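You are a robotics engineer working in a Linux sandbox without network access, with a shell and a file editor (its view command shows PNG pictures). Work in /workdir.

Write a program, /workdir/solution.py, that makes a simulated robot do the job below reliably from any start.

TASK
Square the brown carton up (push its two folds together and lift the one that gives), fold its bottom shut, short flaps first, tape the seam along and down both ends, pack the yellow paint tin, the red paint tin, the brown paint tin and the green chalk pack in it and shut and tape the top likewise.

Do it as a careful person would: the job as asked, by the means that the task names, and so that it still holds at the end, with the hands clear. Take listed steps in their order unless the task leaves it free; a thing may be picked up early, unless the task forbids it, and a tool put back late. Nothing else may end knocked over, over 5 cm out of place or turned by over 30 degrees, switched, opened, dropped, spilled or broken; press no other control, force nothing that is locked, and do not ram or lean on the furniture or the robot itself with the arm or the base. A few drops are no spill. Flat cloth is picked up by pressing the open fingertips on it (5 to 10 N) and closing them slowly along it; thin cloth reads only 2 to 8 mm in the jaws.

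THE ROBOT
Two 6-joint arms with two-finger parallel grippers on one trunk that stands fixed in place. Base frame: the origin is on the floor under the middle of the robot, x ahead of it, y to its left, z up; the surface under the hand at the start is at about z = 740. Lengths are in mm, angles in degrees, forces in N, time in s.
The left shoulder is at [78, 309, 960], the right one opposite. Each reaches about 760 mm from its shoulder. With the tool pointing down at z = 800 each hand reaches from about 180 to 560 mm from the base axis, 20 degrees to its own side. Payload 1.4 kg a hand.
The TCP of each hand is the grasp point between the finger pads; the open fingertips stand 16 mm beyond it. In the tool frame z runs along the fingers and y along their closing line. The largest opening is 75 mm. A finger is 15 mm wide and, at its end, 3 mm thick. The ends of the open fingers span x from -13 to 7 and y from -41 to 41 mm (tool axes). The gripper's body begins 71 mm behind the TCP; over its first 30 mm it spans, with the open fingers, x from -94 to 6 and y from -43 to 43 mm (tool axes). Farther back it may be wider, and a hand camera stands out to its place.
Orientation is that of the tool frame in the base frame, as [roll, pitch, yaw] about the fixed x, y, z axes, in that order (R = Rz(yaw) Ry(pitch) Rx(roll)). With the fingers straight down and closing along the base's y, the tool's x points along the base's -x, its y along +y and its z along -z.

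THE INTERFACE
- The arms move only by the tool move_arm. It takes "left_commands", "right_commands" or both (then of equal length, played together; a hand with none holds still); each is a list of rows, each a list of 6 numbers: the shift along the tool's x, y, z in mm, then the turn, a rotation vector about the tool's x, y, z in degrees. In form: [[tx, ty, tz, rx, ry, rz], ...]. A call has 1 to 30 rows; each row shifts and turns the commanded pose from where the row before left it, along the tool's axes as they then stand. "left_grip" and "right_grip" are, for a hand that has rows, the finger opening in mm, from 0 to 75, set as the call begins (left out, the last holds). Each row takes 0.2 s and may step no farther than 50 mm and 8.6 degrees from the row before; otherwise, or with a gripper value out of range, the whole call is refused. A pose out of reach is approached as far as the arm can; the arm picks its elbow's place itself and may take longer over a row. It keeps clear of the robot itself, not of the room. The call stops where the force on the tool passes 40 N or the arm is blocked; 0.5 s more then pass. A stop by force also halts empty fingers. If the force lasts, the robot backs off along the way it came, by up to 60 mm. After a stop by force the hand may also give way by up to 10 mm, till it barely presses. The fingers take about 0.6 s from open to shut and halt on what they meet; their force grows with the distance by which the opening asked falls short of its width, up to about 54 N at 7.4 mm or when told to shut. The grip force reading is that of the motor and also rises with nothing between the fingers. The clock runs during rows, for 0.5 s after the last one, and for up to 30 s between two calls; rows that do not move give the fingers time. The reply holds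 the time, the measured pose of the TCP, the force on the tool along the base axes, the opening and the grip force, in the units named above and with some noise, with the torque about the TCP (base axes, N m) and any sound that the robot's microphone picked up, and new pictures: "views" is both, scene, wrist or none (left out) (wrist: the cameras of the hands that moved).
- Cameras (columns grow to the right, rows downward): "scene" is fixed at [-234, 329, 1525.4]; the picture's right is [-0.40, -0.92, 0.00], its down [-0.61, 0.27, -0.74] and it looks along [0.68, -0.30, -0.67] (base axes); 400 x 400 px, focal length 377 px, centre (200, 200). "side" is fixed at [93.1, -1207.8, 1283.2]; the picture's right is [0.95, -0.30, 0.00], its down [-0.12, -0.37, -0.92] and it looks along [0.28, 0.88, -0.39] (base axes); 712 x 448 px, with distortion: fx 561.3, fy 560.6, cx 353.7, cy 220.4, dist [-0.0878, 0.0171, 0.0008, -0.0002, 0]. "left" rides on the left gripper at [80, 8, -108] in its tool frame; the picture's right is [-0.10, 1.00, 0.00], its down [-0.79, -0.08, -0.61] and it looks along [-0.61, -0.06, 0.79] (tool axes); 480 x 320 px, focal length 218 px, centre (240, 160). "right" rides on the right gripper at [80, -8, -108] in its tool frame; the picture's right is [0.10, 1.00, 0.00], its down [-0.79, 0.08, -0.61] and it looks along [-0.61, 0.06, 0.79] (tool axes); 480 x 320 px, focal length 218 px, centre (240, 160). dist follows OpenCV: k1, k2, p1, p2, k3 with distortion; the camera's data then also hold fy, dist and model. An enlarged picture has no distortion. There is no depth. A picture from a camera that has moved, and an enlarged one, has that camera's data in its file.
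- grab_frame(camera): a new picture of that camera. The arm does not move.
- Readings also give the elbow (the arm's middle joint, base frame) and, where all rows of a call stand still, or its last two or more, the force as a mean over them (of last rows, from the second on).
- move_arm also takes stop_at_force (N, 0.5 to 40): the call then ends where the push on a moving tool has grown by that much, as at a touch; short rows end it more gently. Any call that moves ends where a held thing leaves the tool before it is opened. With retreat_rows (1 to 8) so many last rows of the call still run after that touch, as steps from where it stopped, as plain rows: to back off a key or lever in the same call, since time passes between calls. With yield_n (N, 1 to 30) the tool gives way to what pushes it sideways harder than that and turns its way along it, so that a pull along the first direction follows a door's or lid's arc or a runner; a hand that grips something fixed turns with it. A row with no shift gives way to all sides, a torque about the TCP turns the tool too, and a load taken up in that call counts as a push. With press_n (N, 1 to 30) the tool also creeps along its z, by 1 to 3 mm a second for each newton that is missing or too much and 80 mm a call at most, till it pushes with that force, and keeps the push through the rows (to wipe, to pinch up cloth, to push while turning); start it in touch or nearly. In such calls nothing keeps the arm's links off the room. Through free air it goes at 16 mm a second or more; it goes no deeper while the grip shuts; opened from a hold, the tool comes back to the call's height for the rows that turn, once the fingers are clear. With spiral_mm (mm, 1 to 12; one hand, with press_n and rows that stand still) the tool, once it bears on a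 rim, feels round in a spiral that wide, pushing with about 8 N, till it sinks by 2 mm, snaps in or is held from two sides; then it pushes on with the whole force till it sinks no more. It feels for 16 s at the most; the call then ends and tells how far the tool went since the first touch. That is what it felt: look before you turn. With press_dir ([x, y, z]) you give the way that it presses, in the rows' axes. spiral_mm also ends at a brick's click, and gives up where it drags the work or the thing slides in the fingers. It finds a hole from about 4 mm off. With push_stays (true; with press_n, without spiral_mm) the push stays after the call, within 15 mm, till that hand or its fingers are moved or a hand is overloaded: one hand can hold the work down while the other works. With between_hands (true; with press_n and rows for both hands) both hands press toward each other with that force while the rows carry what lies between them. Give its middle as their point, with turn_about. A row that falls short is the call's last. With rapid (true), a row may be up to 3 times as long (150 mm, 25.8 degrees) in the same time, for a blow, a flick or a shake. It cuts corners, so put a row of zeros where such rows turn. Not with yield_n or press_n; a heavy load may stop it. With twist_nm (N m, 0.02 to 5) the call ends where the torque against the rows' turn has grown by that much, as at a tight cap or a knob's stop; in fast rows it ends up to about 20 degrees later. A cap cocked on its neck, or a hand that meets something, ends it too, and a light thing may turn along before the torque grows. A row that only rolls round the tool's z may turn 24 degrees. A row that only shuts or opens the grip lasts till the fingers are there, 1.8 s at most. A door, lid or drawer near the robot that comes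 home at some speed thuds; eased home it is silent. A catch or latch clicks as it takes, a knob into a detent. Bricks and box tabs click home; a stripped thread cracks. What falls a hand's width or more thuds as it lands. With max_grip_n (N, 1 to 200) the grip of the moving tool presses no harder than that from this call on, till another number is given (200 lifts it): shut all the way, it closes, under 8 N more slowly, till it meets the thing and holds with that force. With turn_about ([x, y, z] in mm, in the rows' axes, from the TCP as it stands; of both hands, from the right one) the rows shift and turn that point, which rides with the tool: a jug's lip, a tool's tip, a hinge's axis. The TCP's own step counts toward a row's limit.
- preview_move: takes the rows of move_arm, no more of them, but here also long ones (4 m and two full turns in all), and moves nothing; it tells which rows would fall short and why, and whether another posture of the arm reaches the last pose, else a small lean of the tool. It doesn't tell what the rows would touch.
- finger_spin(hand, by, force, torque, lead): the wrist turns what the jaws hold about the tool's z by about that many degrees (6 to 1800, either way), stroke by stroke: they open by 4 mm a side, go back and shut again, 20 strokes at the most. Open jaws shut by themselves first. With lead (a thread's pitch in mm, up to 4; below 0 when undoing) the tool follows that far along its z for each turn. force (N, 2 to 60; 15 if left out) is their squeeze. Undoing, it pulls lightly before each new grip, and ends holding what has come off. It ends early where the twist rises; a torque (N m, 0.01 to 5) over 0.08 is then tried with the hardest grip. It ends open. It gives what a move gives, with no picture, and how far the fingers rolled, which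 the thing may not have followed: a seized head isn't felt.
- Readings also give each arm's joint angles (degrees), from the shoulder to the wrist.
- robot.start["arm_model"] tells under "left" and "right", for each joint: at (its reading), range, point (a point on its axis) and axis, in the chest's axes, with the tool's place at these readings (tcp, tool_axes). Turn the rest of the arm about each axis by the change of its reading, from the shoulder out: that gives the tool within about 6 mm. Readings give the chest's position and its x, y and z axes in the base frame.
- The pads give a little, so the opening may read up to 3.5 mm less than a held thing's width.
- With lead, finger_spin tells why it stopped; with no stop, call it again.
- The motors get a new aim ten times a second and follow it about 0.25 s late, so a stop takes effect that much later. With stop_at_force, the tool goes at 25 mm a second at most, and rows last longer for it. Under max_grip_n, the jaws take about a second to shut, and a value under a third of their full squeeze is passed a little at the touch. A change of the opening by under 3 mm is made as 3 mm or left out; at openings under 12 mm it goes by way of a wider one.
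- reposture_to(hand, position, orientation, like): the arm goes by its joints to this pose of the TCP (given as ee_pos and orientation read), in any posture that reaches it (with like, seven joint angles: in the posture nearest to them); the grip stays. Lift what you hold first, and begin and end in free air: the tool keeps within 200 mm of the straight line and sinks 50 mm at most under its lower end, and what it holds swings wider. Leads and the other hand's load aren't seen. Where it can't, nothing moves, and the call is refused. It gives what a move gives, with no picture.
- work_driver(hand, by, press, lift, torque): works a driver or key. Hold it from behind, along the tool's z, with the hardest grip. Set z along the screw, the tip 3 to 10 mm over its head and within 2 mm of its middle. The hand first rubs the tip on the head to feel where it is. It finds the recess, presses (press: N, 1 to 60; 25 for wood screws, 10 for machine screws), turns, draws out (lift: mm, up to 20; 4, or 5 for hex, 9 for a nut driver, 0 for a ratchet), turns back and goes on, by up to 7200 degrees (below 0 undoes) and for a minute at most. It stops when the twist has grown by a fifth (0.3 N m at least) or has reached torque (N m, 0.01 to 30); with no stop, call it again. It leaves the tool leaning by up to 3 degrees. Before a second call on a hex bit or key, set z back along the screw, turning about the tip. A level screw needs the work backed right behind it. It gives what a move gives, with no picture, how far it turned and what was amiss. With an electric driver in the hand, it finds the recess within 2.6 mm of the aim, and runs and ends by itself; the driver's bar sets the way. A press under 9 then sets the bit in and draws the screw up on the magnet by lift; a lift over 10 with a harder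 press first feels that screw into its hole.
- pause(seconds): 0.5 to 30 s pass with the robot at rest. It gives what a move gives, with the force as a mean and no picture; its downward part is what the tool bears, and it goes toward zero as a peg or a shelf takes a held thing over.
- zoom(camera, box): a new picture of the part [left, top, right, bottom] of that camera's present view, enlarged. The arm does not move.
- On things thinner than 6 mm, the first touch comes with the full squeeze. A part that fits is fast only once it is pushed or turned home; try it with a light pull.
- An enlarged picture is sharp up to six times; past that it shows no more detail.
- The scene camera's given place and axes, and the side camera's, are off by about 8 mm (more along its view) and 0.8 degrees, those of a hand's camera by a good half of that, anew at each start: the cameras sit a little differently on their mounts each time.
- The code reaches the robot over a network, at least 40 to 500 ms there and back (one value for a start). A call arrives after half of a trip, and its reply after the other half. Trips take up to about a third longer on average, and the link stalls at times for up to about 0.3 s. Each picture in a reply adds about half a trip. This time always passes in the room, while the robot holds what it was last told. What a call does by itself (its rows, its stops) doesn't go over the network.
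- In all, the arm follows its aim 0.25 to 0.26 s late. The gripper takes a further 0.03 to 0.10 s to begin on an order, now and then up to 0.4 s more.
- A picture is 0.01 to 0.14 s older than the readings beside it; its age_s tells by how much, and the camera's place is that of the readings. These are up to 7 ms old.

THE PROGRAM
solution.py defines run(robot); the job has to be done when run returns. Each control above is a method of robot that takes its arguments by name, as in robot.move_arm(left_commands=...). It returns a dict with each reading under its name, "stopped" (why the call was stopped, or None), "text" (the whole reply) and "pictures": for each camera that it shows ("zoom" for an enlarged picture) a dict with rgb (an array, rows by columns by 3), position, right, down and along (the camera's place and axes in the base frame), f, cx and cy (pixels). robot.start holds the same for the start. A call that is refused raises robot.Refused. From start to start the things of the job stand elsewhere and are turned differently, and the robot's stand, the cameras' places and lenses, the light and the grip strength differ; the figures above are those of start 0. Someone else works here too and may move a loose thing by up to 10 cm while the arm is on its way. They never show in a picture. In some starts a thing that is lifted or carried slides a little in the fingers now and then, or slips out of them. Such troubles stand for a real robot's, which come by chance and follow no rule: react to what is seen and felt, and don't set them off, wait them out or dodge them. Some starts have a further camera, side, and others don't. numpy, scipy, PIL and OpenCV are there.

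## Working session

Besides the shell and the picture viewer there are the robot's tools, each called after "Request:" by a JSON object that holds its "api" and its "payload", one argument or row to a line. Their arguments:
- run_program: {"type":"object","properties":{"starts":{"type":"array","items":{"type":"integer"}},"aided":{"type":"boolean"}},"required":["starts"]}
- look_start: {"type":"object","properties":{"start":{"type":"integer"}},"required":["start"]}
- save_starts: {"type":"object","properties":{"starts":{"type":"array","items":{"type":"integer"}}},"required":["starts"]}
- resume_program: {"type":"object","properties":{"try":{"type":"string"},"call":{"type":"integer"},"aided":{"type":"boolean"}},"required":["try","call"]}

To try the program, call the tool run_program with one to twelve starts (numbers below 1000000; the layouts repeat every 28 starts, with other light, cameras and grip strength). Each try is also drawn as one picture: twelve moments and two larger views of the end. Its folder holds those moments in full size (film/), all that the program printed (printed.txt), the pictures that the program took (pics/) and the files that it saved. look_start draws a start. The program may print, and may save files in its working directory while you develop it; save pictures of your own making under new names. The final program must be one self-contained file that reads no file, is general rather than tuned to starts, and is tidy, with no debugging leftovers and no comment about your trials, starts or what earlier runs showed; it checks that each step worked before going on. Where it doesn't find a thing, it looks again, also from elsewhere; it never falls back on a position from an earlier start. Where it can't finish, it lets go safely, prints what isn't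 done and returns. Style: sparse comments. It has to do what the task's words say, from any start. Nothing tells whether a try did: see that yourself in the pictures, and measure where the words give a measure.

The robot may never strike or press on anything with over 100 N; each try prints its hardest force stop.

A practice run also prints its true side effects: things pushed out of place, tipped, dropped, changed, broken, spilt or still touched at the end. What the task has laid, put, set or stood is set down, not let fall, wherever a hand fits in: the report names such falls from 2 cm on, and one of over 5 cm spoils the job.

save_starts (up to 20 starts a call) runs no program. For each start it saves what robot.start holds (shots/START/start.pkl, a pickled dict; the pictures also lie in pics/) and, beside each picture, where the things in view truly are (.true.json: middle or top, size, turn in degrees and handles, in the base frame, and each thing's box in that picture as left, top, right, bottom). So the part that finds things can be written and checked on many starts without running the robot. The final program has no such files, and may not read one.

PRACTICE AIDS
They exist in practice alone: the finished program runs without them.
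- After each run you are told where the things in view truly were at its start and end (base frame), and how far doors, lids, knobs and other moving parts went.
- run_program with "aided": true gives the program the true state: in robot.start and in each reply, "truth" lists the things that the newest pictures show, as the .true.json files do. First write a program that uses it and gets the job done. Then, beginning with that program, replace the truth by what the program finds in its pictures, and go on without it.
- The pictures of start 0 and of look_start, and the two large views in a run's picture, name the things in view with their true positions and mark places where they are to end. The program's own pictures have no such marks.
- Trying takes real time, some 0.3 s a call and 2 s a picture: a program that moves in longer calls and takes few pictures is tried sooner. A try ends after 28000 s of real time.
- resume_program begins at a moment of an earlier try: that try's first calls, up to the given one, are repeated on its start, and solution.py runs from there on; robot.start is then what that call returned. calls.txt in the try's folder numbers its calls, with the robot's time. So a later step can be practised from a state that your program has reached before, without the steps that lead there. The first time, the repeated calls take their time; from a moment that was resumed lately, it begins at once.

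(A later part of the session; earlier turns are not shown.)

Request:
{"api": "resume_program", "payload": {
  "try": "091_start6",
  "call": 245,
  "aided": true
}}

```text
start 6: the program ran to its end; ended at 695 s after 136 calls; force stops 0; side effects: none; picture: runs/092_start6/film.png
truly, at the start (base frame, mm): brown carton middle [420.0, -60.0, 742.0], turned -90.0 degrees; yellow paint tin middle [457.0, 199.0, 759.0], turned 2.0 degrees; brown carton inside top [375.0, -60.0, 813.0], turned -90.0 degrees; red paint tin middle [604.0, 130.0, 759.0], turned -175.0 degrees; brown paint tin middle [474.0, 302.0, 759.0], turned -159.0 degrees; green chalk pack middle [342.0, 296.0, 753.0], turned -70.0 degrees; brown carton left bottom flap middle [338.0, -30.0, 748.0], turned to 0.0 degrees (shut 90.0, open 0.0); brown carton front bottom flap middle [334.0, -60.0, 742.0], turned to 0.0 degrees (shut 90.0, open 0.0); brown carton left wall middle [420.0, -30.0, 748.0], turned to 2.0 degrees (shut 90.0, open 0.0); brown carton back bottom flap middle [334.0, -200.0, 751.0], turned to 0.0 degrees (shut 90.0, open 0.0); brown carton right bottom flap middle [338.0, -230.0, 744.0], turned to -0.0 degrees (shut 90.0, open 0.0); brown carton back wall middle [420.0, -200.0, 751.0], turned to 178.0 degrees (shut 90.0, open 0.0); brown carton left top flap middle [502.0, -30.0, 748.0], turned to 0.0 degrees (shut 90.0, open 0.0); brown carton front top flap middle [506.0, -60.0, 742.0], turned to 0.0 degrees (shut 90.0, open 0.0); brown carton right wall middle [420.0, -230.0, 744.0], turned to 2.0 degrees (shut 90.0, open 0.0); brown carton back top flap middle [506.0, -200.0, 751.0], turned to 0.0 degrees (shut 90.0, open 0.0)
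truly, at the end (base frame, mm): brown carton middle [413.0, -177.0, 861.0], turned -82.0 degrees; yellow paint tin middle [460.0, 440.0, 759.0], turned 17.0 degrees; brown carton inside top [484.0, -167.0, 906.0], turned -82.0 degrees; red paint tin middle [365.0, 440.0, 759.0], turned 172.0 degrees; brown paint tin middle [471.0, 301.0, 759.0], turned -161.0 degrees; green chalk pack middle [342.0, 296.0, 753.0], turned -70.0 degrees; brown carton right bottom flap middle [497.0, -285.0, 944.0], turned to 1.0 degrees (shut 90.0, open 0.0); brown carton front bottom flap middle [413.0, -177.0, 948.0], turned to 0.0 degrees (shut 90.0, open 0.0); brown carton right wall middle [498.0, -286.0, 861.0], turned to 74.8 degrees (shut 90.0, open 0.0); red tape gun middle [398.0, -512.0, 769.0], turned 55.0 degrees; brown carton back bottom flap middle [558.0, -193.0, 948.0], turned to -5.1 degrees (shut 90.0, open 0.0); brown carton right top flap middle [497.0, -286.0, 779.0], turned to -0.0 degrees (shut 90.0, open 0.0); brown carton front top flap middle [412.0, -177.0, 775.0], turned to -0.3 degrees (shut 90.0, open 0.0); brown carton left bottom flap middle [470.0, -85.0, 944.0], turned to 1.5 degrees (shut 90.0, open 0.0); brown carton back wall middle [555.0, -194.0, 861.0], turned to 105.2 degrees (shut 90.0, open 0.0); brown carton left wall middle [471.0, -84.0, 861.0], turned to 74.8 degrees (shut 90.0, open 0.0)
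truly, parts that move: brown carton left bottom flap turns from 90 (shut) to 0 (open) degrees: 0 at the start, 0 to 7.6 on the way, 1.5 at the end; brown carton front bottom flap turns from 90 (shut) to 0 (open) degrees: 0 at the start, -1.6 to 0.4 on the way, 0 at the end; brown carton left wall turns from 90 (shut) to 0 (open) degrees: 2 at the start, 2 to 135 on the way, 74.8 at the end; brown carton back bottom flap turns from 90 (shut) to 0 (open) degrees: 0 at the start, -19 to 0.4 on the way, -5.1 at the end; brown carton right bottom flap turns from 90 (shut) to 0 (open) degrees: -0 at the start, -0 to 14.2 on the way, 1 at the end; brown carton back wall turns from 90 (shut) to 0 (open) degrees: 178 at the start, 45 to 178 on the way, 105.2 at the end; brown carton left top flap turns from 90 (shut) to 0 (open) degrees: 0 at the start, 0 to 0 on the way, 0 at the end; brown carton front top flap turns from 90 (shut) to 0 (open) degrees: 0 at the start, -0.6 to 3.6 on the way, -0.3 at the end
done 381
```

```bash
cd /workdir; cat runs/092_start6/log.txt; head -40 runs/092_start6/trace.txt
```

```text
245 == 3 fold the bottom's short flaps t430 real 0 cpu 0
245 station short_flaps_room [405   0 -84] 10.00 10
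248 pinch left 2.50
274 short right [ 26.3  43.7  56.9  65.7  78.9  98.4 111.7 147.4 -80.4 -40.6 -16.7   6.7  23.1  41.3  55.2  61.1  75.   96.2 102.  120.2] 6.93
285 look [409 25 -83.5 r0 s84 U1,77,-4,-2 L-1,1,3,1] 0.79 | true [406.7  25.1 861. ] y-83.4 t90 s84 kb=-5
285 station short_flaps_room [405   0 -84] 10.00 10
288 pinch right 2.50
300 short left [ 29.1  40.4  41.7  45.6  51.2  90.3 138.8 196.2] 3.81
311 look [410 2 -83.6 r0 s66 U3,77,-4,77 L-1,0,3,2] 0.77 | true [407.    1.1 861. ] y-83.4 t90 s65 kb=-5
311 == 4 fold the bottom's long flaps t543 real 79 cpu 1
311 station long_flaps_room [ 480 -120  -85] 10.00 -0.93
311 drag [409.8   1.7 -83.6] [ 480. -120.  -85.] (0 103.50) ((65 240) (65 120)) [-16.2 -15.2]
331 look [479 -121 -85.8 r0 s86 U2,77,-3,77 L-1,1,2,1] 0.76 | true [ 476.7 -121.4  861. ] y-85.4 t90 s88 kb=-5
331 station long_flaps_room [ 480 -120  -85] 10.00 10
342 pinch left 0.00
356 look [476 -157 -86.9 r0 s74 U2,77,-1,77 L-2,1,3,0] 0.75 | true [ 473.  -155.8  861. ] y-87.4 t90 s74 kb=-5
356 station long_flaps_room [ 480 -120  -85] 10.00 10
367 pinch left 0.00
381 look [480 -186 -82.2 r0 s75 U38,77,-3,77 L-1,1,3,0] 0.76 | true [ 477.8 -185.9  861. ] y-82.4 t90 s75 kb=-5
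381 == 5 tape the bottom t695 real 160 cpu 10
246 l tip [ 328.6  103.1 1001.7] err [-0.6 -3.   1.1] rot [0.2 0.1 0.1] F [0. 0. 0.] [ 4.5 -0.3  2.5] w 59.6
247 l tip [331.7  57.7 955.3] err [-2.2 -2.7  0.6] rot [-0.1  0.3 -0.4] F [0. 0. 0.] [1.2 0.7 2.8] w 59.6
248 l tip [331.9  57.5 952.6] err [-2.  -2.8 -2.1] rot [ 0.2  0.6 -0.4] F [0. 0. 0.] [-0.8  1.1  0.4] w 2.5
249 r tip [ 421.1 -135.1  966.4] err [-1.7  0.2  1.6] rot [-0.2  0.4 -0.3] F [0. 0. 0.] [-1.5 -2.   0.4] w 0.0
250 r tip [ 424.6 -136.7  966.6] err [ 1.8 -1.3  1.8] rot [-0.1 -0.5  0. ] F [0. 0. 0.] [-0.6 -0.2  1.8] w 0.0
251 r tip [ 423.4 -134.   962.7] err [ 0.6  1.3 -2.1] rot [-0.1  0.   0.3] F [0. 0. 0.] [ 0.1 -0.9  0.9] w 0.0
252 r tip [ 422.7 -136.4  961.9] err [-0.1 -1.  -2.9] rot [-0.1  0.4 -0.2] F [0. 0. 0.] [3.2 1.3 0.6] w 0.0
253 r tip [ 421.8 -134.4  963.4] err [-1.   1.  -1.4] rot [0.  0.2 0.2] F [0. 0. 0.] [ 4.3 -0.9  0.4] w 0.0
254 r tip [ 423.4 -136.4  965.4] err [ 0.6 -1.   0.6] rot [ 0.   0.  -0.2] F [0. 0. 0.] [-0.2 -0.1 -2.3] w 0.0
255 l tip [332.8  56.4 952.9] err [-1.2 -4.  -1.8] rot [-0.   0.5 -0.3] F [ 0.2 -2.3  0. ] [-0.9  2.3  0.2] w 2.5
255 r tip [413.3 -77.1 965.5] err [-4.2  6.3  1.8] rot [1.3 0.4 0.5] F [-0.2  2.3 -0.9] [-5.9 -4.6 -2.4] w 0.0
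256 l tip [333.   56.6 952.6] err [-0.9 -3.7 -2.1] rot [ 0.2  0.4 -0. ] F [ 0.1 -0.9  0. ] [-0.3  2.   1.1] w 2.5
256 r tip [419.  -60.  951.3] err [ 3.3 -1.2  1.7] rot [-0.  -0.4 -0.4] F [-0.1  0.9 -1. ] [-5.9 -5.2 -2.1] w 0.0
257 l tip [333.1  56.7 952.5] err [-0.8 -3.6 -2.2] rot [ 0.2  0.4 -0. ] F [ 0.1 -0.8  0. ] [-0.7  1.9  1.3] w 2.5
257 r tip [418.3 -51.3 940.6] err [ 3.4 -3.5  5.3] rot [-0.1 -0.6 -0.7] F [-0.1  0.8 -1.6] [-5.5 -4.8  0.5] w 0.0
258 l tip [333.1  56.8 952.6] err [-0.8 -3.5 -2.1] rot [ 0.2  0.4 -0.2] F [ 0.1 -0.7  0. ] [0.7 1.3 1. ] w 2.5
258 r tip [420.1 -51.9 933.4] err [ 5.5 -8.3  7.7] rot [-0.6 -1.1 -1.1] F [-0.1  0.7 -3. ] [ 5.1 -3.1  6.8] w 0.0
259 l tip [333.3  57.1 952.5] err [-0.6 -3.2 -2.2] rot [ 0.2  0.3 -0.3] F [ 0.  -0.4  0. ] [-1.8  1.3  0.3] w 2.5
259 r tip [421.  -55.3 922.7] err [  6.6 -13.6   3.8] rot [-1.7 -0.7 -1.7] F [-0.   0.4 -5. ] [ 1.  -6.3  6.3] w 0.0
260 l tip [333.6  58.5 952.3] err [-0.4 -1.9 -2.4] rot [ 0.3  0.1 -0.1] F [-0.1  0.9  0. ] [-2.7  1.7 -0.6] w 2.5
260 r tip [422.4 -60.7 912. ] err [  7.9 -19.8   3.8] rot [-2.2 -0.4 -2.5] F [ 0.1 -0.9 -5.9] [ 4.2 -4.4  8.5] w 0.0
261 l tip [334.6  60.7 952. ] err [ 0.7  0.4 -2.7] rot [0.5 0.1 0. ] F [-0.3  2.9  0. ] [ 1.  -0.5  1.9] w 2.5
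261 r tip [425.5 -67.1 910.1] err [ 10.5 -24.2  17.4] rot [-2.2 -2.  -3. ] F [ 0.3 -2.9 -5.3] [-1.6 -7.  11.1] w 0.0
262 l tip [334.4  61.6 951.5] err [ 0.4  1.2 -3.2] rot [ 0.9 -0.   0.1] F [-0.5  4.4  0. ] [-1.3  0.8  1.5] w 2.5
262 r tip [428.5 -75.  906.6] err [ 11.9 -29.4  23.7] rot [-3.  -2.2 -3.5] F [ 0.5 -4.4 -5. ] [-1.2 -6.6 13.6] w 0.0
263 l tip [335.6  63.2 951.3] err [ 1.6  2.9 -3.4] rot [ 1.  -0.2  0.4] F [-0.6  6.   0. ] [ 1.  -1.2  1.1] w 2.5
263 r tip [434.4 -90.4 913.9] err [ 15.8 -23.6  51.5] rot [-1.1 -4.9 -2.6] F [ 0.6 -6.  -1.3] [-4.  -8.3 16.1] w 0.0
264 l tip [331.   56.8 952.8] err [-3.  -3.5 -1.9] rot [ 0.4  0.3 -0.4] F [ 0.2 -1.7  0. ] [-1.6  1.4  0.3] w 2.5
264 r tip [ 432.1 -133.7  935.7] err [ 4.4 11.1 11.1] rot [ 2.6 -1.7  0.7] F [-0.2  1.7  3. ] [ 0.7  1.7 -0.1] w 0.0
265 l tip [332.1  58.5 952.6] err [-1.9 -1.9 -2.1] rot [ 0.4  0.3 -0.1] F [ 0.1 -0.5  0. ] [-2.4  0.   0.9] w 2.5
265 r tip [ 420.  -122.2  958.6] err [-0.8  5.   2.1] rot [1.  0.2 0.4] F [-0.1  0.5  0.2] [-2.4 -0.9 -2.5] w 0.0
266 l tip [331.9  58.4 952.5] err [-2.  -2.  -2.2] rot [ 0.4  0.3 -0.2] F [0. 0. 0.] [-0.6  0.4  1.8] w 2.5
266 r tip [417.8 -97.6 966.1] err [-1.5  3.3  0.9] rot [0.1 0.2 0.2] F [0. 0. 0.] [-5.3 -2.6 -2.5] w 0.0
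267 l tip [332.   58.4 952.5] err [-2.  -2.  -2.2] rot [ 0.4  0.3 -0.1] F [0. 0. 0.] [-1.1  0.8  1.1] w 2.5
267 r tip [415.8 -79.3 961.5] err [-0.9 -3.9  0.1] rot [-0.8  0.2 -0.7] F [0. 0. 0.] [-3.  -3.6 -2. ] w 0.0
268 l tip [331.3  57.5 952.4] err [-2.6 -2.9 -2.3] rot [ 0.5  0.4 -0.3] F [ 0.1 -0.5  0. ] [-2.7  0.8 -0.2] w 2.5
268 r tip [414.5 -62.5 952.4] err [-0.6 -2.9  0.5] rot [-0.7  0.2 -0.4] F [-0.1  0.5 -0.5] [-7.  -6.4 -2.9] w 0.0
269 l tip [331.9  58.2 952.5] err [-2.  -2.2 -2.2] rot [ 0.5  0.4 -0.1] F [ 0.1 -0.6  0. ] [0.4 0.8 1.2] w 2.5
269 r tip [416.1 -50.7 941.7] err [ 2.7 -2.7  4.7] rot [-0.3 -0.7 -0.6] F [-0.1  0.6 -1. ] [-7.7 -7.1 -1.7] w 0.0
270 l tip [332.   58.1 952.4] err [-2.  -2.3 -2.3] rot [ 0.5  0.3 -0.1] F [ 0.1 -0.6  0. ] [-1.2  0.7  2. ] w 2.5
```

View /workdir/runs/092_start6/film.png

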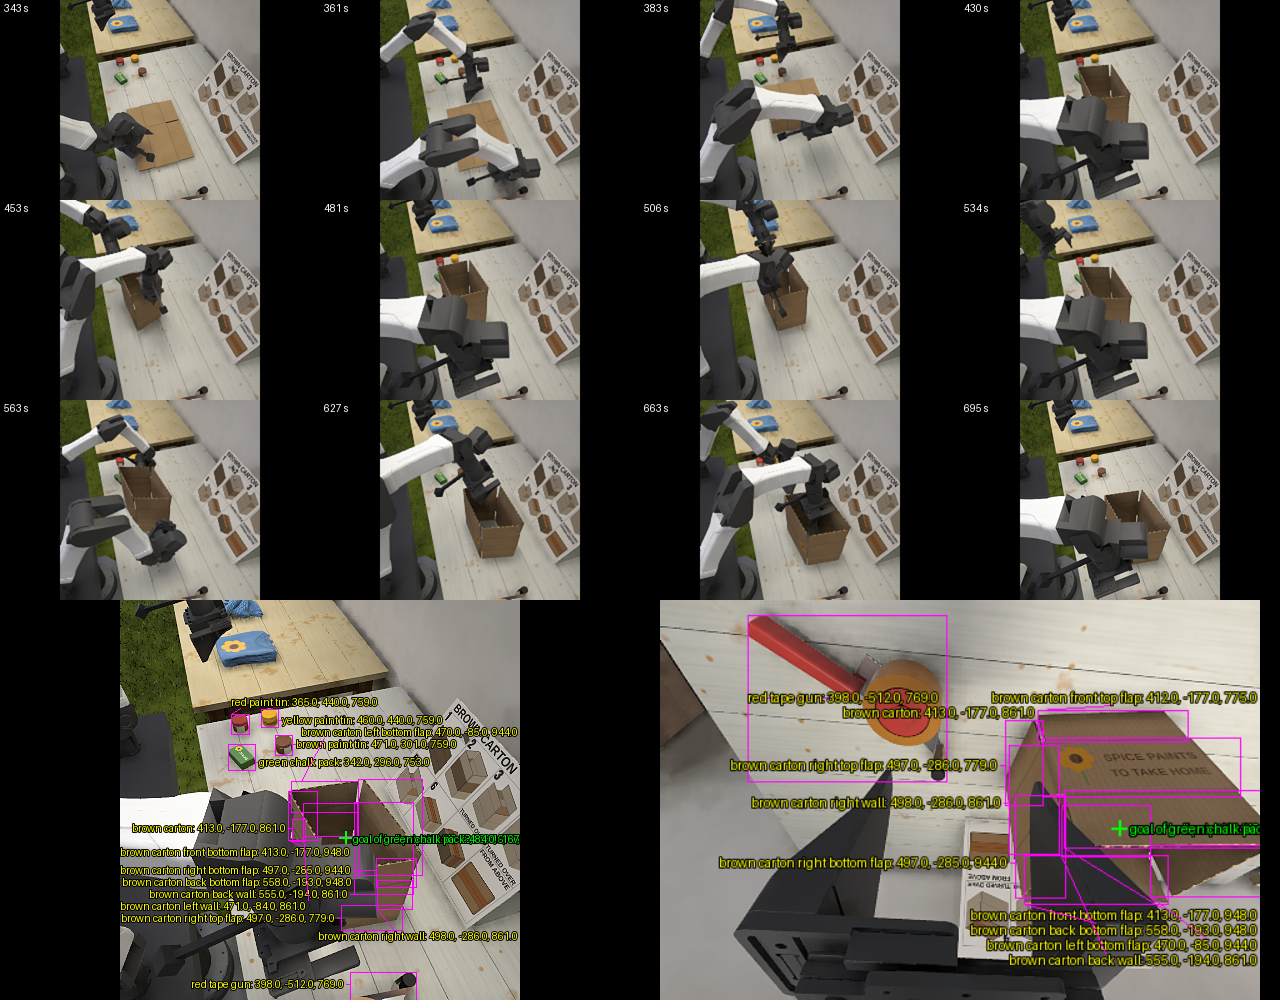

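```bash
cd /workdir; ls -t dev | head -40; grep -n "def " dev/lib2.py dev/lib3.py dev/lib4.py | head -60
```

```text
harness.py
j1.py
i3.py
lib4.py
i4.py
i2.py
i1.py
h4.py
h5.py
h3.py
h2.py
h1.py
g5.py
lib3.py
dev.py
g6.py
g4.py
lib2.py
g3.py
g2.py
g1.py
f11.py
f9.py
f8.py
f10.py
f7.py
f6.py
f5.py
f4.py
f3.py
f2.py
f1.py
e15.py
e14.py
e13.py
lib1.py
e12.py
e11.py
e10.py
e9.py
dev/lib2.py:1:def pinch(s,along,beta,flip,bend=0,depth=54):
dev/lib2.py:5:def yawof(W): return atan(W.R[1,0],W.R[0,0])
dev/lib2.py:6:def hold(b,side,W,s=-1,beta=45):
dev/lib2.py:10:def letgo(b,side):
dev/lib2.py:15:def fold_short(b,side,G,e,a0=0,deep=168):
dev/lib2.py:18:    def box(): return W0.moved(*(holder.pose.p-held.p)[:2],0)
dev/lib2.py:22:    def tip(a,out=0,F=0):
dev/lib2.py:39:def held_at(b,side,s=-1):
dev/lib2.py:42:def fold_long(b,W,a0=0,deep=88):
dev/lib2.py:45:    def tip(h,a,out=0,F=0):
dev/lib2.py:63:def block(b,W): b.blocks['box']=Block(W.moved(0,0,-50),108,80,122)
dev/lib2.py:65:def hinge(W,name):
dev/lib2.py:68:def push_flap(b,side,H,e,rot,a0,deep,F=2.5,hold=None,r=(58,54,50)):
dev/lib2.py:73:    def tip(a,out=0,F=0):
dev/lib2.py:86:def roll_flap(b,W,s,beta=-65,deep=78,along=-80,a0=0,N=3,grip=True):
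dev/lib2.py:88:    def P(a):
dev/lib2.py:98:def carry(b,W,W2,s=1):
dev/lib3.py:3:def gun_truth(b):
dev/lib3.py:6:def take_gun(b,G,grasp):
dev/lib3.py:12:def put_gun(b,G,grasp):
dev/lib3.py:16:def gunpose(W,u,z,lean,n=0):
dev/lib3.py:19:def press(b,W,u=-65,tilt=35,N=12):
dev/lib3.py:27:    def __init__(s,b,W):
dev/lib3.py:29:    def pose(s,p,a,lean,F):
dev/lib3.py:32:    def at(s): return (s.W.inverse()@s.b.right.pose@REV.inverse())(ROLLER)
dev/lib3.py:33:    def step(s,p,a,lean,F,learn=True,left=None):
dev/lib3.py:42:    def corner(s,k,angles,lean,F=1.5):
dev/lib3.py:45:def carry(b,W,W2,s=1,a=0,along=-30,beta=-45,lift=15):
dev/lib4.py:2:def squeeze(side,alpha,pitch,flip,at,half=103.5,out=0):
dev/lib4.py:6:def resting(x,y,yaw,ph,lift=0):
dev/lib4.py:9:def two_hands(b,way,opts,width=60,turnby=0,F=7):
dev/lib4.py:22:    def P(h,B,out=0,F=0):
dev/lib4.py:33:def wayof(a,z,lift=20,n=7):
dev/lib4.py:35:def astride(side,gamma,pitch,at,width=75,half=103.5,out=0):
dev/lib4.py:40:def drag(b,W,W2,z=-25,F=8,flaps=True,turnby=0):
dev/lib4.py:44:    def P(h,o,B,out=0,F=0):
dev/lib4.py:63:def home(b,*hands):
dev/lib4.py:65:def up(b):
dev/lib4.py:67:def long_flap(b,W,s,beta=-83,along=-86,N=3):
dev/lib4.py:71:    def P(a):
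dev/lib4.py:82:def track(s):
dev/lib4.py:86:def along(p):
dev/lib4.py:90:    def __init__(s,b,W):
dev/lib4.py:92:    def at(s): return (s.W.inverse()@s.b.right.pose@REV.inverse())(ROLLER)-s.shift*(1,0,1)
dev/lib4.py:93:    def pose(s,d,lean,F,out=0):
dev/lib4.py:96:    def step(s,d,lean,F,left=None):
dev/lib4.py:104:    def reach(s,d,lean,F,left=None):
dev/lib4.py:108:def tape(b,W):
```

```bash
cd /workdir; sed -n 1,42p dev/lib2.py; cat dev/f6.py dev/f11.py; ls -t runs | head -70 | tr '\n' ' '
```

```text
def pinch(s,along,beta,flip,bend=0,depth=54):
    d=V(0,-s*sin(bend),cos(bend)); y=V(0,cos(bend),s*sin(bend))*flip; t=V(1,0,0)
    z=-(d*cos(beta)+t*sin(beta))
    return Pose(V(along,s*71.7,0)+d*depth,np.c_[np.cross(y,z),y,z])
def yawof(W): return atan(W.R[1,0],W.R[0,0])
def hold(b,side,W,s=-1,beta=45):
    k=SIDE[side]; G=pinch(s,-50*k,-beta*k,k); g=W@G
    b.travel(side,g@Pose((0,0,-65)),60); b.move(**{side:g},step=15); b.move(**{side:[g]*3,side+'_grip':0},say=1)
    return G
def letgo(b,side):
    g=b.arms[side].aim
    b.move(**{side:[g]*2,side+'_grip':40}); b.move(**{side:g@Pose((0,0,-70))})


def fold_short(b,side,G,e,a0=0,deep=168):
    s=-SIDE[side]; other='left' if side=='right' else 'right'; arm,holder=b.arms[side],b.arms[other]
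    held=holder.aim; W0=held@G.inverse(); yaw=yawof(W0); W0=Pose((*W0.p[:2],b.top),Rz(yaw)); PT=V(-3,0,16)
    def box(): return W0.moved(*(holder.pose.p-held.p)[:2],0)
    nrm=lambda a: W0.R@V(s*cos(a),0,sin(a))
    rot=lambda a: hand(yaw+90+s*np.interp(a,[0,60],[78,88]),np.interp(a,[0,90,130,165],[35,30,20,5]))
    off=lambda a: nrm(a)*(3.5+10*abs(nrm(a)@rot(a)[:,0]))
    def tip(a,out=0,F=0):
        r=np.interp(a,[0,90,140],[58,54,50])
        p=V(s*100,e,-3.5)+V(-s*sin(a),0,cos(a))*r
        return place(box()(p)+off(a)+nrm(a)*out,rot(a),PT).pushing(-F*nrm(a))
    b.travel(side,tip(a0,30),0); b.settle(side)
    a=a0; F=2.5; hist=[]
    for i in range(20):
        g=min(a+20,deep)
        b.move(**{side:tip(g,0,F),other:held.pushing(F*nrm(g)*V(1,1,0),V(0,0,0))},step=12)
        p=box().inverse()(arm.pose(PT)-off(g))-V(s*100,0,-3.5); a=wrap(atan(-s*p[0],p[2])-90)+90
        lag=(arm.pose(PT)-arm.aim(PT))@nrm(g); print('   g %.0f a %.0f r %.0f F %.1f lag %.1f'%(g,a,np.hypot(p[0],p[2]),F,lag),box().p-W0.p,end=''); b.truth()
        F=np.clip(F+0.2*lag,0,12)
        hist.append(a)
        if a>deep-4 or (a>150 and F>6 and a-hist[-2]<3) or (F>11 and a-hist[-3]<3): break
    b.zoom('side',W0.p,250)
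    b.move(**{side:[tip(a) for a in (150,135,120,100,85)]+[tip(85).moved(0,0,90)],other:held},step=15); upper(b); b.zoom('side',W0.p,250)

def held_at(b,side,s=-1):
    W=upper(b); c=V(*b.th['brown carton' if s<0 else 'back wall']['centre']); W=Pose((*(c-s*W.R[:,1]*71.7)[:2],b.top),W.R); b.blocks['box']=Block(W.moved(0,0,-50),108,80,122)
    return W.inverse()@b.arms[side].pose
def fold_long(b,W,a0=0,deep=88):
def run(robot):
    b=Dev(robot)
    C=Pose((420,-60,TABLE),Rz(-90)); U=C.R
    ci=lambda p: C.inverse()(p)
    EDGE=V(0,3,16)
    def L(u,z,F=0,N=0,lean=30): return place(C(u,0,z),Rx(-lean)@DOWN).pushing(U@V(F,0,-N))
    def R(u,z,F=0,N=0,lean=30): return place(C(u,0,z),Rx(lean)@DOWN,EDGE).pushing(U@V(-F,0,-N))
    b.move(L(-112,100),R(255,100),left_grip=0,right_grip=0)
    b.move([L(-112,12),L(-106,2,0,8)],[R(252,12),R(252,0,0,4)],step=15)
    zt=ci(b.right.pose(EDGE))[2]-3
    b.move(right=[R(252,zt+11.5),R(244,zt+11.5)],step=6); b.settle('right')
    b.move(right=R(234,zt+11.5,4),step=3,say=1)
    b.move(L(-106,2,21,8),R(234,zt+11.5,21),say=1)
    u0=ci(b.right.pose(EDGE))[0]+7; z0=zt+11.5-5
    print('u0',u0)
    def arc(th,scale=1,out=0):
        H=np.interp(th,[0,12,25,40,60,95,105,120,145],[21,21,14,9,6,4.5,3.2,2,1])*scale
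        N=np.interp(th,[0,12,25,40,60,95,105,120,145],[0,1.8,2.6,2.7,2.8,3.5,6,6,4.5])*scale
        return R(u0-140+140*cos(th)-H/3+out,z0+140*sin(th),H,N)
    cur=2
    for th in (12,40,70,95,105,120,135,145):
        ths=np.linspace(cur,th,int((th-cur)/4)+2)[1:]; cur=th
        if th==120: b.move([L(-130,10,lean=50),L(-200,60,lean=45),L(-250,160,lean=30)],tr=1)
        b.move([L(-106,2,np.interp(t,[12,40,95,105],[21,9,4,0]),np.interp(t,[12,60],[8,3]),np.interp(t,[40,100],[30,48])) for t in ths] if th<=105 else None,[arc(t) for t in ths],step=12,say=1)
        b.truth(); print('   fold',ci(b.right.pose(EDGE)))
        if th in (70,120,145): b.zoom('side',b.right.pose.p,150)
    b.move(right=[arc(t,max(0,(t-100)/45),max(0,100-t)) for t in range(140,74,-5)],tr=1)
    b.move(right=b.right.aim.moved(0,-40,60),tr=1)
def grasp(along,beta,bend,depth=54):
    n,t=V(0,0,1),V(1,0,0); d=V(0,-1,0)*cos(bend)+n*sin(bend); y=n*cos(bend)+V(0,1,0)*sin(bend)
    z=-(d*cos(beta)+t*sin(beta))
    return Pose(n*71.7+V(0,-50.5,0)+d*depth+t*along,np.c_[np.cross(y,z),y,z])
def run(robot):
    b=Dev(robot,('025_start6',35))
    B=b.carton(); B=Pose(B.p+B.R@V(0,0,0),Rz(atan(B.R[1,0],B.R[0,0]))); b.blocks['box']=Block(B,104,122,74)
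    G=lambda bend: grasp(-50,-45,bend)
    g=B@G(28); g=g.moved(0,0,-22)
    b.travel('left',g@Pose((0,0,-55)),70,say=1)
    b.move(left=g,step=12,say=1,tr=1); b.zoom('scene',g.p,200)
    b.move(left=[g.moved(0,0,10)]*3,left_grip=0,say=1,tr=1); b.zoom('scene',g.p,200)
    def at(ph):
        z=740+73.5*cos(ph)+121.5*sin(ph)+np.interp(ph,[0,20,90],[0,20,30])
        return Pose((np.interp(ph,[0,90],[B.p[0],430]),np.interp(ph,[0,90],[B.p[1],-110]),z),Rz(np.interp(ph,[0,90],[-91,-65]))@Rx(-ph)),np.interp(ph,[0,30,90],[25,8,7])
    for p0,p1 in ((0,30),(30,60),(60,90)):
        W=[at(p) for p in np.linspace(p0,p1,7)[1:]]
        b.move([w@G(m) for w,m in W],say=1); c=b.carton(True); w=W[-1][0]; print(c.p-w.p,rotvec(w.R.T@c.R))
    w=w.moved(0,0,-30)
    b.move([w@G(7),w@G(0)],step=8,swing=3,say=1); c=b.carton(True); print(c.p-w.p,rotvec(w.R.T@c.R))
    b.move(left=[w@G(0)]*2,left_grip=40); b.move(left=w@G(0)@Pose((0,0,-60)),say=1);  c=b.carton(True); print(c.p-w.p,rotvec(w.R.T@c.R))
092_start6 091_start6 090_start6 089_start6 088_start1 088_start22 088_start15 088_start20 088_start0 087_start3 086_start3 086_start15 086_start0 086_start1 086_start7 086_start25 086_start13 086_start20 086_start17 086_start22 086_start21 086_start27 085_start6 084_start6 083_start6 082_start6 081_start6 080_start6 079_start6 078_start6 077_start6 076_start6 075_start6 074_start6 073_start6 072_start6 071_start6 070_start6 069_start6 068_start6 067_start6 066_start6 065_start6 064_start6 063_start6 062_start6 061_start6 060_start6 059_start6 058_start6 057_start6 056_start6 055_start6 054_start6 053_start6 052_start6 051_start6 050_start6 049_start6 048_start6 047_start6 046_start6 045_start6 044_start6 043_start6 042_start6 041_start6 040_start6 039_start6 038_start6 
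```

```bash
cd /workdir; grep -l "fold_short" dev/*.py; for f in dev/g2.py dev/g3.py dev/g4.py dev/g5.py dev/g6.py; do echo "## $f"; cat $f | cut -c1-220; done; grep -l "  g .* a .* r " runs/0[2-8]*/printed.txt | tr '\n' ' '
```

```text
dev/i1.py
dev/lib2.py
## dev/g2.py
def run(robot):
    b=Dev(robot,('036_start6',55))
    W=upper(b); yaw=atan(W.R[1,0],W.R[0,0]); b.blocks['box']=Block(W.moved(0,0,-50),108,80,122)
    def tip(s,a,out=0,F=0):
        r=np.interp(a,[0,90,140],[58,52,48])
        d=V(-s*sin(a),0,cos(a)); n=V(s*cos(a),0,sin(a))
        p=V(s*100+np.interp(a,[0,30],[12,0]),np.interp(a,[0,40,90],[48,40,5]),-3.5)+d*r+n*(8+out)
        return place(W(p),hand(yaw+np.interp(a,[0,40,90],[125,135,165]),np.interp(a,[0,90],[38,30])),V(-3,0,16)).pushing(-F*W.R@n)
    b.travel('right',tip(1,0,30),0); b.settle('right')
    b.zoom('side',W.p,250)
    def go(As,**k):
        b.move(right=[tip(1,a,0,min(a,50)*4/55) for a in As],step=12,say=1,**k); upper(b)
    go([0]); go([10,20,30]); b.zoom('side',W.p,250); go([40,50,60]); go([70,80,90]); b.zoom('side',W.p,250)
    go([100,110,120]); go([130,140]); b.zoom('side',W.p,250); go([150])
    b.move(right=[tip(1,a) for a in (135,120,100,80)]+[tip(1,70).moved(0,0,80)],step=12,say=1); upper(b); b.zoom('side',W.p,250);  b.zoom('scene',W.p,250)
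## dev/g3.py
def run(robot):
    b=Dev(robot,('046_start6',339))
    W=upper(b); block(b,W); yaw=yawof(W)
    G=lambda a: W@pinch(1,-76,-62,1,a)
    b.travel('left',G(0)@Pose((0,0,-50))if 0 else G(0).moved(0,0,45),60); b.move(left=G(0),step=15); b.move(left=[G(0)]*3,left_grip=0,say=1,tr=1)
    b.move(left=[G(a) for a in (15,30,45)],step=10,swing=4,say=1); upper(b); b.zoom('side',W.p,250)
    b.blocks['box']=Block(W.moved(0,0,-50),100,74,122)
    tip=push_flap(b,'right',hinge(W,'front'),25,lambda a: hand(yaw+135,38),0,92,4,'left',(58,52,50)); b.zoom('side',W.p,250)
    b.move(left=G(65),step=10,swing=4,say=1); upper(b); b.zoom('side',W.p,250)
    b.move(left=G(38),step=10,swing=4)
    b.move(left=[b.left.aim]*2,left_grip=14); b.move(left=b.left.aim@Pose((0,0,-50)),tr=1)
    tl=push_flap(b,'left',hinge(W,'back'),40,lambda a: hand(yaw+25,45),35,92,3,None,(55,50,50)); b.zoom('side',W.p,250)
    b.move([tl(70),tl(50),tl(45,20),tl(45,20).moved(0,0,50)],[tip(70),tip(50),tip(45,20),tip(45,20).moved(0,0,50)],step=15); W=upper(b);  b.zoom('side',W.p,250)
## dev/g4.py
def run(robot):
    b=Dev(robot,('048_start6',350))
    W=upper(b); block(b,W)
    roll_flap(b,W,1,-83,80,-86); W=upper(b); block(b,W)
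    roll_flap(b,W,-1,-83,80,-86); W=upper(b)
## dev/g5.py
def run(robot):
    b=Dev(robot,('060_start6',498))
    W=Pose((431,-91,911.5),Rz(-26.8))
    r=Roller(b,W); r.corner(-1,range(0,91,15),58)
    for i in range(5):
        if r.step((-115.5,-13),90,58,1.5)[2]<2.5: break
    Z=lambda: b.zoom('scene',W(-100,0,-20),90)
    Z()
    for z in (-13,-23,-34,-45,-55): r.step((-115.5,z),90,58,6.5)
    b.truth(); Z()
    for l in (52,46,40,34,28): r.step((-115.5,-55),90,l,5,False)
    Z(); b.zoom('side',W(-100,0,-20),90)
    b.move(right=r.pose((-135,-55),90,28,0),step=5); print(b.reply.get('heard')); Z();b.zoom('side',W(-100,0,-20),90)
    b.move(right=r.pose((-160,0),90,28,0),step=5); print(b.reply.get('heard')); Z()
## dev/g6.py
def run(robot):
    b=Dev(robot,('058_start6',483)); W=Pose((432,-89,911.5),Rz(-27.6))
    P=lambda z,F=0: place(W(-72,0,z),hand(yawof(W),35),V(5,0,16)).pushing(-F*UP)
    for nm,rows in (('up',[[0,0,-10,0,0,0]]*6),('back',[[10,0,-5,0,0,0]]*6),('side',[[0,10,-3,0,0,0]]*6)):
        print(nm,b.robot.preview_move(left_commands=rows)['text'])
    b.move(left=[P(4,0),P(30),P(30)@Pose((0,0,-120))]); print(b.reply['text']); print(b.reply.keys())
    L=balls('left',b.left.q,hand_balls(45)); R=balls('right',b.right.q,hand_balls(22))
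    D=np.linalg.norm(L[:,None,:3]-R[None,:,:3],axis=2)-L[:,None,3]-R[None,:,3]; i,j=np.unravel_index(D.argmin(),D.shape); print(D.min(),i,j,len(L))
    b.robot.grab_frame(camera='scene'); b.robot.grab_frame(camera='side')
runs/040_start6/printed.txt runs/041_start6/printed.txt runs/042_start6/printed.txt runs/044_start6/printed.txt runs/045_start6/printed.txt runs/046_start6/printed.txt runs/047_start6/printed.txt runs/078_start6/printed.txt runs/079_start6/printed.txt 
```

```bash
cd /workdir; cat dev/i1.py | cut -c1-200; for r in 041 042 044; do echo "#### $r"; cut -c1-230 runs/${r}_start6/printed.txt | head -36; done
```

```text
def up(b):
    W=upper(b); W=Pose((*W.p[:2],b.top),W.R); block(b,W); return W
def run(robot):
    b=Dev(robot,('078_start6',867)); b.top=844.5
    G=up(b).inverse()@b.left.pose; fold_short(b,'right',G,0,0,168); letgo(b,'left'); home(b); W=up(b)
    G=hold(b,'right',W); G=up(b).inverse()@b.right.pose; fold_short(b,'left',G,0,0,168); letgo(b,'right'); home(b); W=up(b)
    drag(b,W,Pose((480,-120,844.5),Rz(-85))); home(b); W=up(b); b.zoom('scene',W.p,200)
#### 041
  T 141 brown[362, 13, 863]y-88t90 kb=-8 rb=53 th=86
  W [434.5  10.  913.5] -88.6 tilt 1.1
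   g 62 a 61 r 56 F 0.0 lag 0.5 [0.8 1.7 0. ]  T 149 brown[361, 13, 863]y-89t90 kb=-8 rb=58 th=86
   g 73 a 72 r 56 F 0.1 lag 0.6 [0.7 1.8 0. ]  T 151 brown[361, 13, 863]y-89t90 kb=-8 rb=69 th=86
   g 84 a 81 r 56 F 0.2 lag 2.4 [0.8 2.  0. ]  T 153 brown[361, 13, 863]y-89t90 kb=-8 rb=78 th=86
   g 93 a 86 r 56 F 0.7 lag 7.3 [1.  2.1 0. ]  T 155 brown[362, 14, 863]y-89t90 kb=-8 rb=82 th=87
   g 98 a 96 r 56 F 2.2 lag 1.9 [1.7 2.5 0. ]  T 157 brown[362, 14, 863]y-89t90 kb=-8 rb=92 th=87
   g 108 a 109 r 54 F 2.6 lag -1.2 [1.8 3.  0. ]  T 159 brown[362, 14, 863]y-89t90 kb=-8 rb=104 th=87
   g 121 a 124 r 52 F 2.3 lag -1.9 [1.7 3.4 0. ]  T 161 brown[362, 15, 863]y-89t90 kb=-8 rb=117 th=87
   g 136 a 133 r 51 F 1.9 lag 2.2 [1.5 3.4 0. ]  T 163 brown[362, 15, 863]y-89t90 kb=-8 rb=126 th=87
   g 145 a 140 r 50 F 2.4 lag 4.8 [1.3 3.7 0. ]  T 165 brown[361, 15, 863]y-89t90 kb=-8 rb=131 th=86
   g 145 a 141 r 50 F 3.4 lag 3.7 [1.5 3.9 0. ]  T 167 brown[361, 15, 863]y-89t90 kb=-8 rb=131 th=86
  T 172 brown[361, 15, 863]y-89t90 kb=-8 rb=72 th=87
  W [432.5  11.3 914. ] -89.2 tilt 0.8
#### 042
  T 177 brown[361, 16, 861]y-89t90 kb=-8 rb=72 th=87
  W [432.5  13.  911.5] -89.2 tilt 0.0
  181 r p [360.5 -37.7 963.5] err [-1.   0.3 -2. ] rot [-0.1  0.1  0.2] F [ 1.3 -0.9  1.9] w 2.5
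  T 183 brown[355, 16, 861]y-89t89 kb=-8 rb=72 th=87
  W [425.4  13.  913.5] -89.2 tilt 1.2
   g 12 a 4 r 55 F 0.0 lag 7.3 [-0.8  0.4  0. ]  T 190 brown[355, 16, 861]y-89t89 kb=-8 lb=8 rb=72 th=85
   g 16 a 10 r 54 F 1.5 lag 6.2 [-1.1  0.7  0. ]  T 192 brown[355, 16, 861]y-90t90 kb=-8 lb=12 rb=72 th=85
   g 22 a 18 r 55 F 2.7 lag 4.5 [-1.5  1.1  0. ]  T 194 brown[354, 16, 861]y-90t90 kb=-8 lb=18 rb=72 th=85
   g 30 a 26 r 54 F 3.6 lag 3.4 [-1.4  1.1  0. ]  T 196 brown[354, 16, 861]y-90t90 kb=-9 lb=25 rb=72 th=85
   g 38 a 38 r 54 F 4.3 lag 0.3 [-1.4  1.1  0. ]  T 198 brown[354, 16, 861]y-90t90 kb=-9 lb=36 rb=72 th=85
   g 50 a 42 r 53 F 4.3 lag 6.9 [-1.2  0.9  0. ]  T 200 brown[355, 16, 861]y-90t90 kb=-9 lb=40 rb=72 th=85
   g 54 a 46 r 53 F 5.7 lag 7.7 [-0.5  1.   0. ]  T 202 brown[356, 16, 861]y-90t90 kb=-8 lb=43 rb=72 th=85
   g 58 a 49 r 53 F 7.3 lag 7.9 [-0.3  1.1  0. ]  T 204 brown[356, 15, 861]y-90t90 kb=-8 lb=46 rb=72 th=85
   g 61 a 53 r 52 F 8.8 lag 7.5 [-0.   1.2  0. ]  T 206 brown[357, 15, 861]y-90t90 kb=-8 lb=49 rb=72 th=85
   g 65 a 59 r 52 F 10.3 lag 5.8 [0.3 1.1 0. ]  T 208 brown[357, 15, 861]y-91t90 kb=-8 kt=3 lb=54 rb=72 th=86
   g 71 a 65 r 52 F 11.5 lag 4.9 [0.7 0.6 0. ]  T 210 brown[358, 15, 861]y-91t90 kb=-8 kt=4 lb=60 rb=72 th=86
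   g 77 a 73 r 51 F 12.5 lag 4.0 [0.6 0.4 0. ]  T 212 brown[358, 15, 861]y-92t90 kb=-8 kt=5 lb=69 rb=72 th=87
   g 85 a 116 r 53 F 13.3 lag -27.4 [-0.8  0.1  0. ]  T 214 brown[355, 15, 861]y-91t90 kb=-8 lb=116 rb=72 th=87
   g 128 a 166 r 57 F 7.8 lag -34.2 [ 1.2 -2.3  0. ]  T 216 brown[355, 16, 861]y-90t90 kb=-8 lb=154 rb=72 th=93
  T 221 brown[355, 16, 861]y-90t90 kb=-8 lb=82 rb=72 th=88
  W [427.5  14.  911.5] -89.7 tilt 0.0
  T 226 brown[355, 16, 861]y-90t90 kb=-8 lb=82 rb=72 th=88
  W [427.5  14.  911.5] -89.7 tilt 0.0
  LIMIT 227 left [  0.7  23.   51.   38.   64.   54.  -45. ]
  LIMIT 229 left [  0.7  23.   51.   38.   64.   54.  -45. ]
  LIMIT 230 left [  0.7  23.   51.   38.   64.   54.  -45. ]
  LIMIT 231 left [  0.7  23.   51.   38.   64.   54.  -45. ]
  LIMIT 232 left [  0.7  23.   51.   38.   64.   54.  -45. ]
  LIMIT 233 left [  0.7  23.   51.   38.   64.   54.  -45. ]
   g 12 F 0.0 [2.2 7. ] [9.9 4.7]  T 235 brown[346, 16, 861]y-89t90 fb=5 lb=82 rb=72 th=88
   g 17 F 1.5 [ 8.3 11.7] [8.4 4.5]  T 237 brown[347, 15, 861]y-89t90 fb=8 kb=4 lb=82 rb=72 th=88
   g 22 F 2.8 [12.8 15.9] [9.2 5.6]  T 239 brown[348, 14, 861]y-90t90 fb=10 kb=8 lb=82 rb=72 th=90
   g 26 F 4.2 [13.5 16.2] [12.6  8.8]  T 242 brown[348, 14, 861]y-90t90 fb=10 kb=9 lb=82 rb=72 th=90
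   g 27 F 6.4 [15.2 17.1] [11.3  8.4]  T 244 brown[348, 14, 861]y-90t90 fb=10 kb=9 lb=82 rb=72 th=90
   g 28 F 8.3 [15.8 18.4] [11.7  8.4]  T 246 brown[348, 14, 861]y-90t90 fb=10 kb=9 lb=82 rb=72 th=90
   g 29 F 10.3 [16.6 18.9] [11.9  8.7]  T 249 brown[348, 14, 861]y-90t90 fb=10 kb=9 lb=82 rb=72 th=90
#### 044
  T 271 brown[352, 6, 862]y-90t89 lb=81 rb=72 th=87
  W [424.1   3.2 913. ] -89.7 tilt 0.5
   g 85 a 89 r 49 F 2.5 lag -3.4 [0.9 2.9 0. ]  T 279 brown[354, 8, 862]y-89t89 lb=81 rb=81 th=87
   g 109 a 110 r 48 F 1.8 lag -0.5 [1.9 4.7 0. ]  T 281 brown[355, 9, 862]y-89t90 lb=81 rb=101 th=87
   g 130 a 128 r 47 F 1.7 lag 2.5 [2.2 5.9 0. ]  T 283 brown[355, 9, 862]y-89t90 lb=81 rb=117 th=88
   g 148 a 143 r 48 F 2.2 lag 4.0 [2.1 6.3 0. ]  T 285 brown[355, 3, 862]y-89t90 lb=81 rb=129 th=90
   g 160 a 161 r 47 F 3.0 lag -0.3 [2.3 6.4 0. ]  T 287 brown[355, -4, 862]y-88t90 lb=81 rb=140 th=93
  T 291 brown[356, -4, 862]y-88t90 lb=81 rb=77 th=92
  W [427.5   0.3 912. ] -88.6 tilt 0.3
  T 296 brown[356, -4, 861]y-88t90 lb=81 rb=77 th=92
  W [428.    1.  911.5] -88.3 tilt 0.0
   g 12 F 0.0 [6.3 5.2] [5.6 6.1]  T 305 brown[347, -3, 861]y-84t90 fb=4 kb=4 lb=81 rb=77 th=88
   g 18 F 1.2 [11.7 10.4] [5.9 6.4]  T 307 brown[347, -4, 861]y-84t90 fb=8 kb=8 lb=81 rb=77 th=89
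   g 23 F 2.4 [16.3 14.8] [6.4 7. ]  T 309 brown[347, -4, 861]y-84t90 fb=10 kb=12 lb=81 rb=77 th=90
   g 28 F 3.8 [21. 18.] [6.2 7.8]  T 312 brown[348, -5, 861]y-84t90 fb=12 kb=15 lb=81 rb=78 th=90
   g 32 F 5.2 [22.4 18.8] [ 8.7 10. ]  T 314 brown[348, -5, 861]y-84t90 fb=12 kb=16 lb=81 rb=78 th=90
   g 33 F 7.0 [24.8 19.7] [7.3 9.8]  T 316 brown[348, -5, 861]y-84t90 fb=12 kb=17 lb=81 rb=78 th=90
   g 34 F 8.7 [25.6 21.4] [8.  9.1]  T 319 brown[348, -5, 861]y-84t90 fb=13 kb=17 lb=81 rb=78 th=90
   g 35 F 10.4 [26.3 22.2] [8.5 9.2]  T 321 brown[348, -5, 861]y-84t90 fb=13 kb=17 lb=81 rb=78 th=90
  T 326 brown[363, -5, 885]y-76t85 fb=6 kb=10 lb=81 rb=77 th=89
  W [428.3   8.9 942.3] -76.1 tilt 5.3
```

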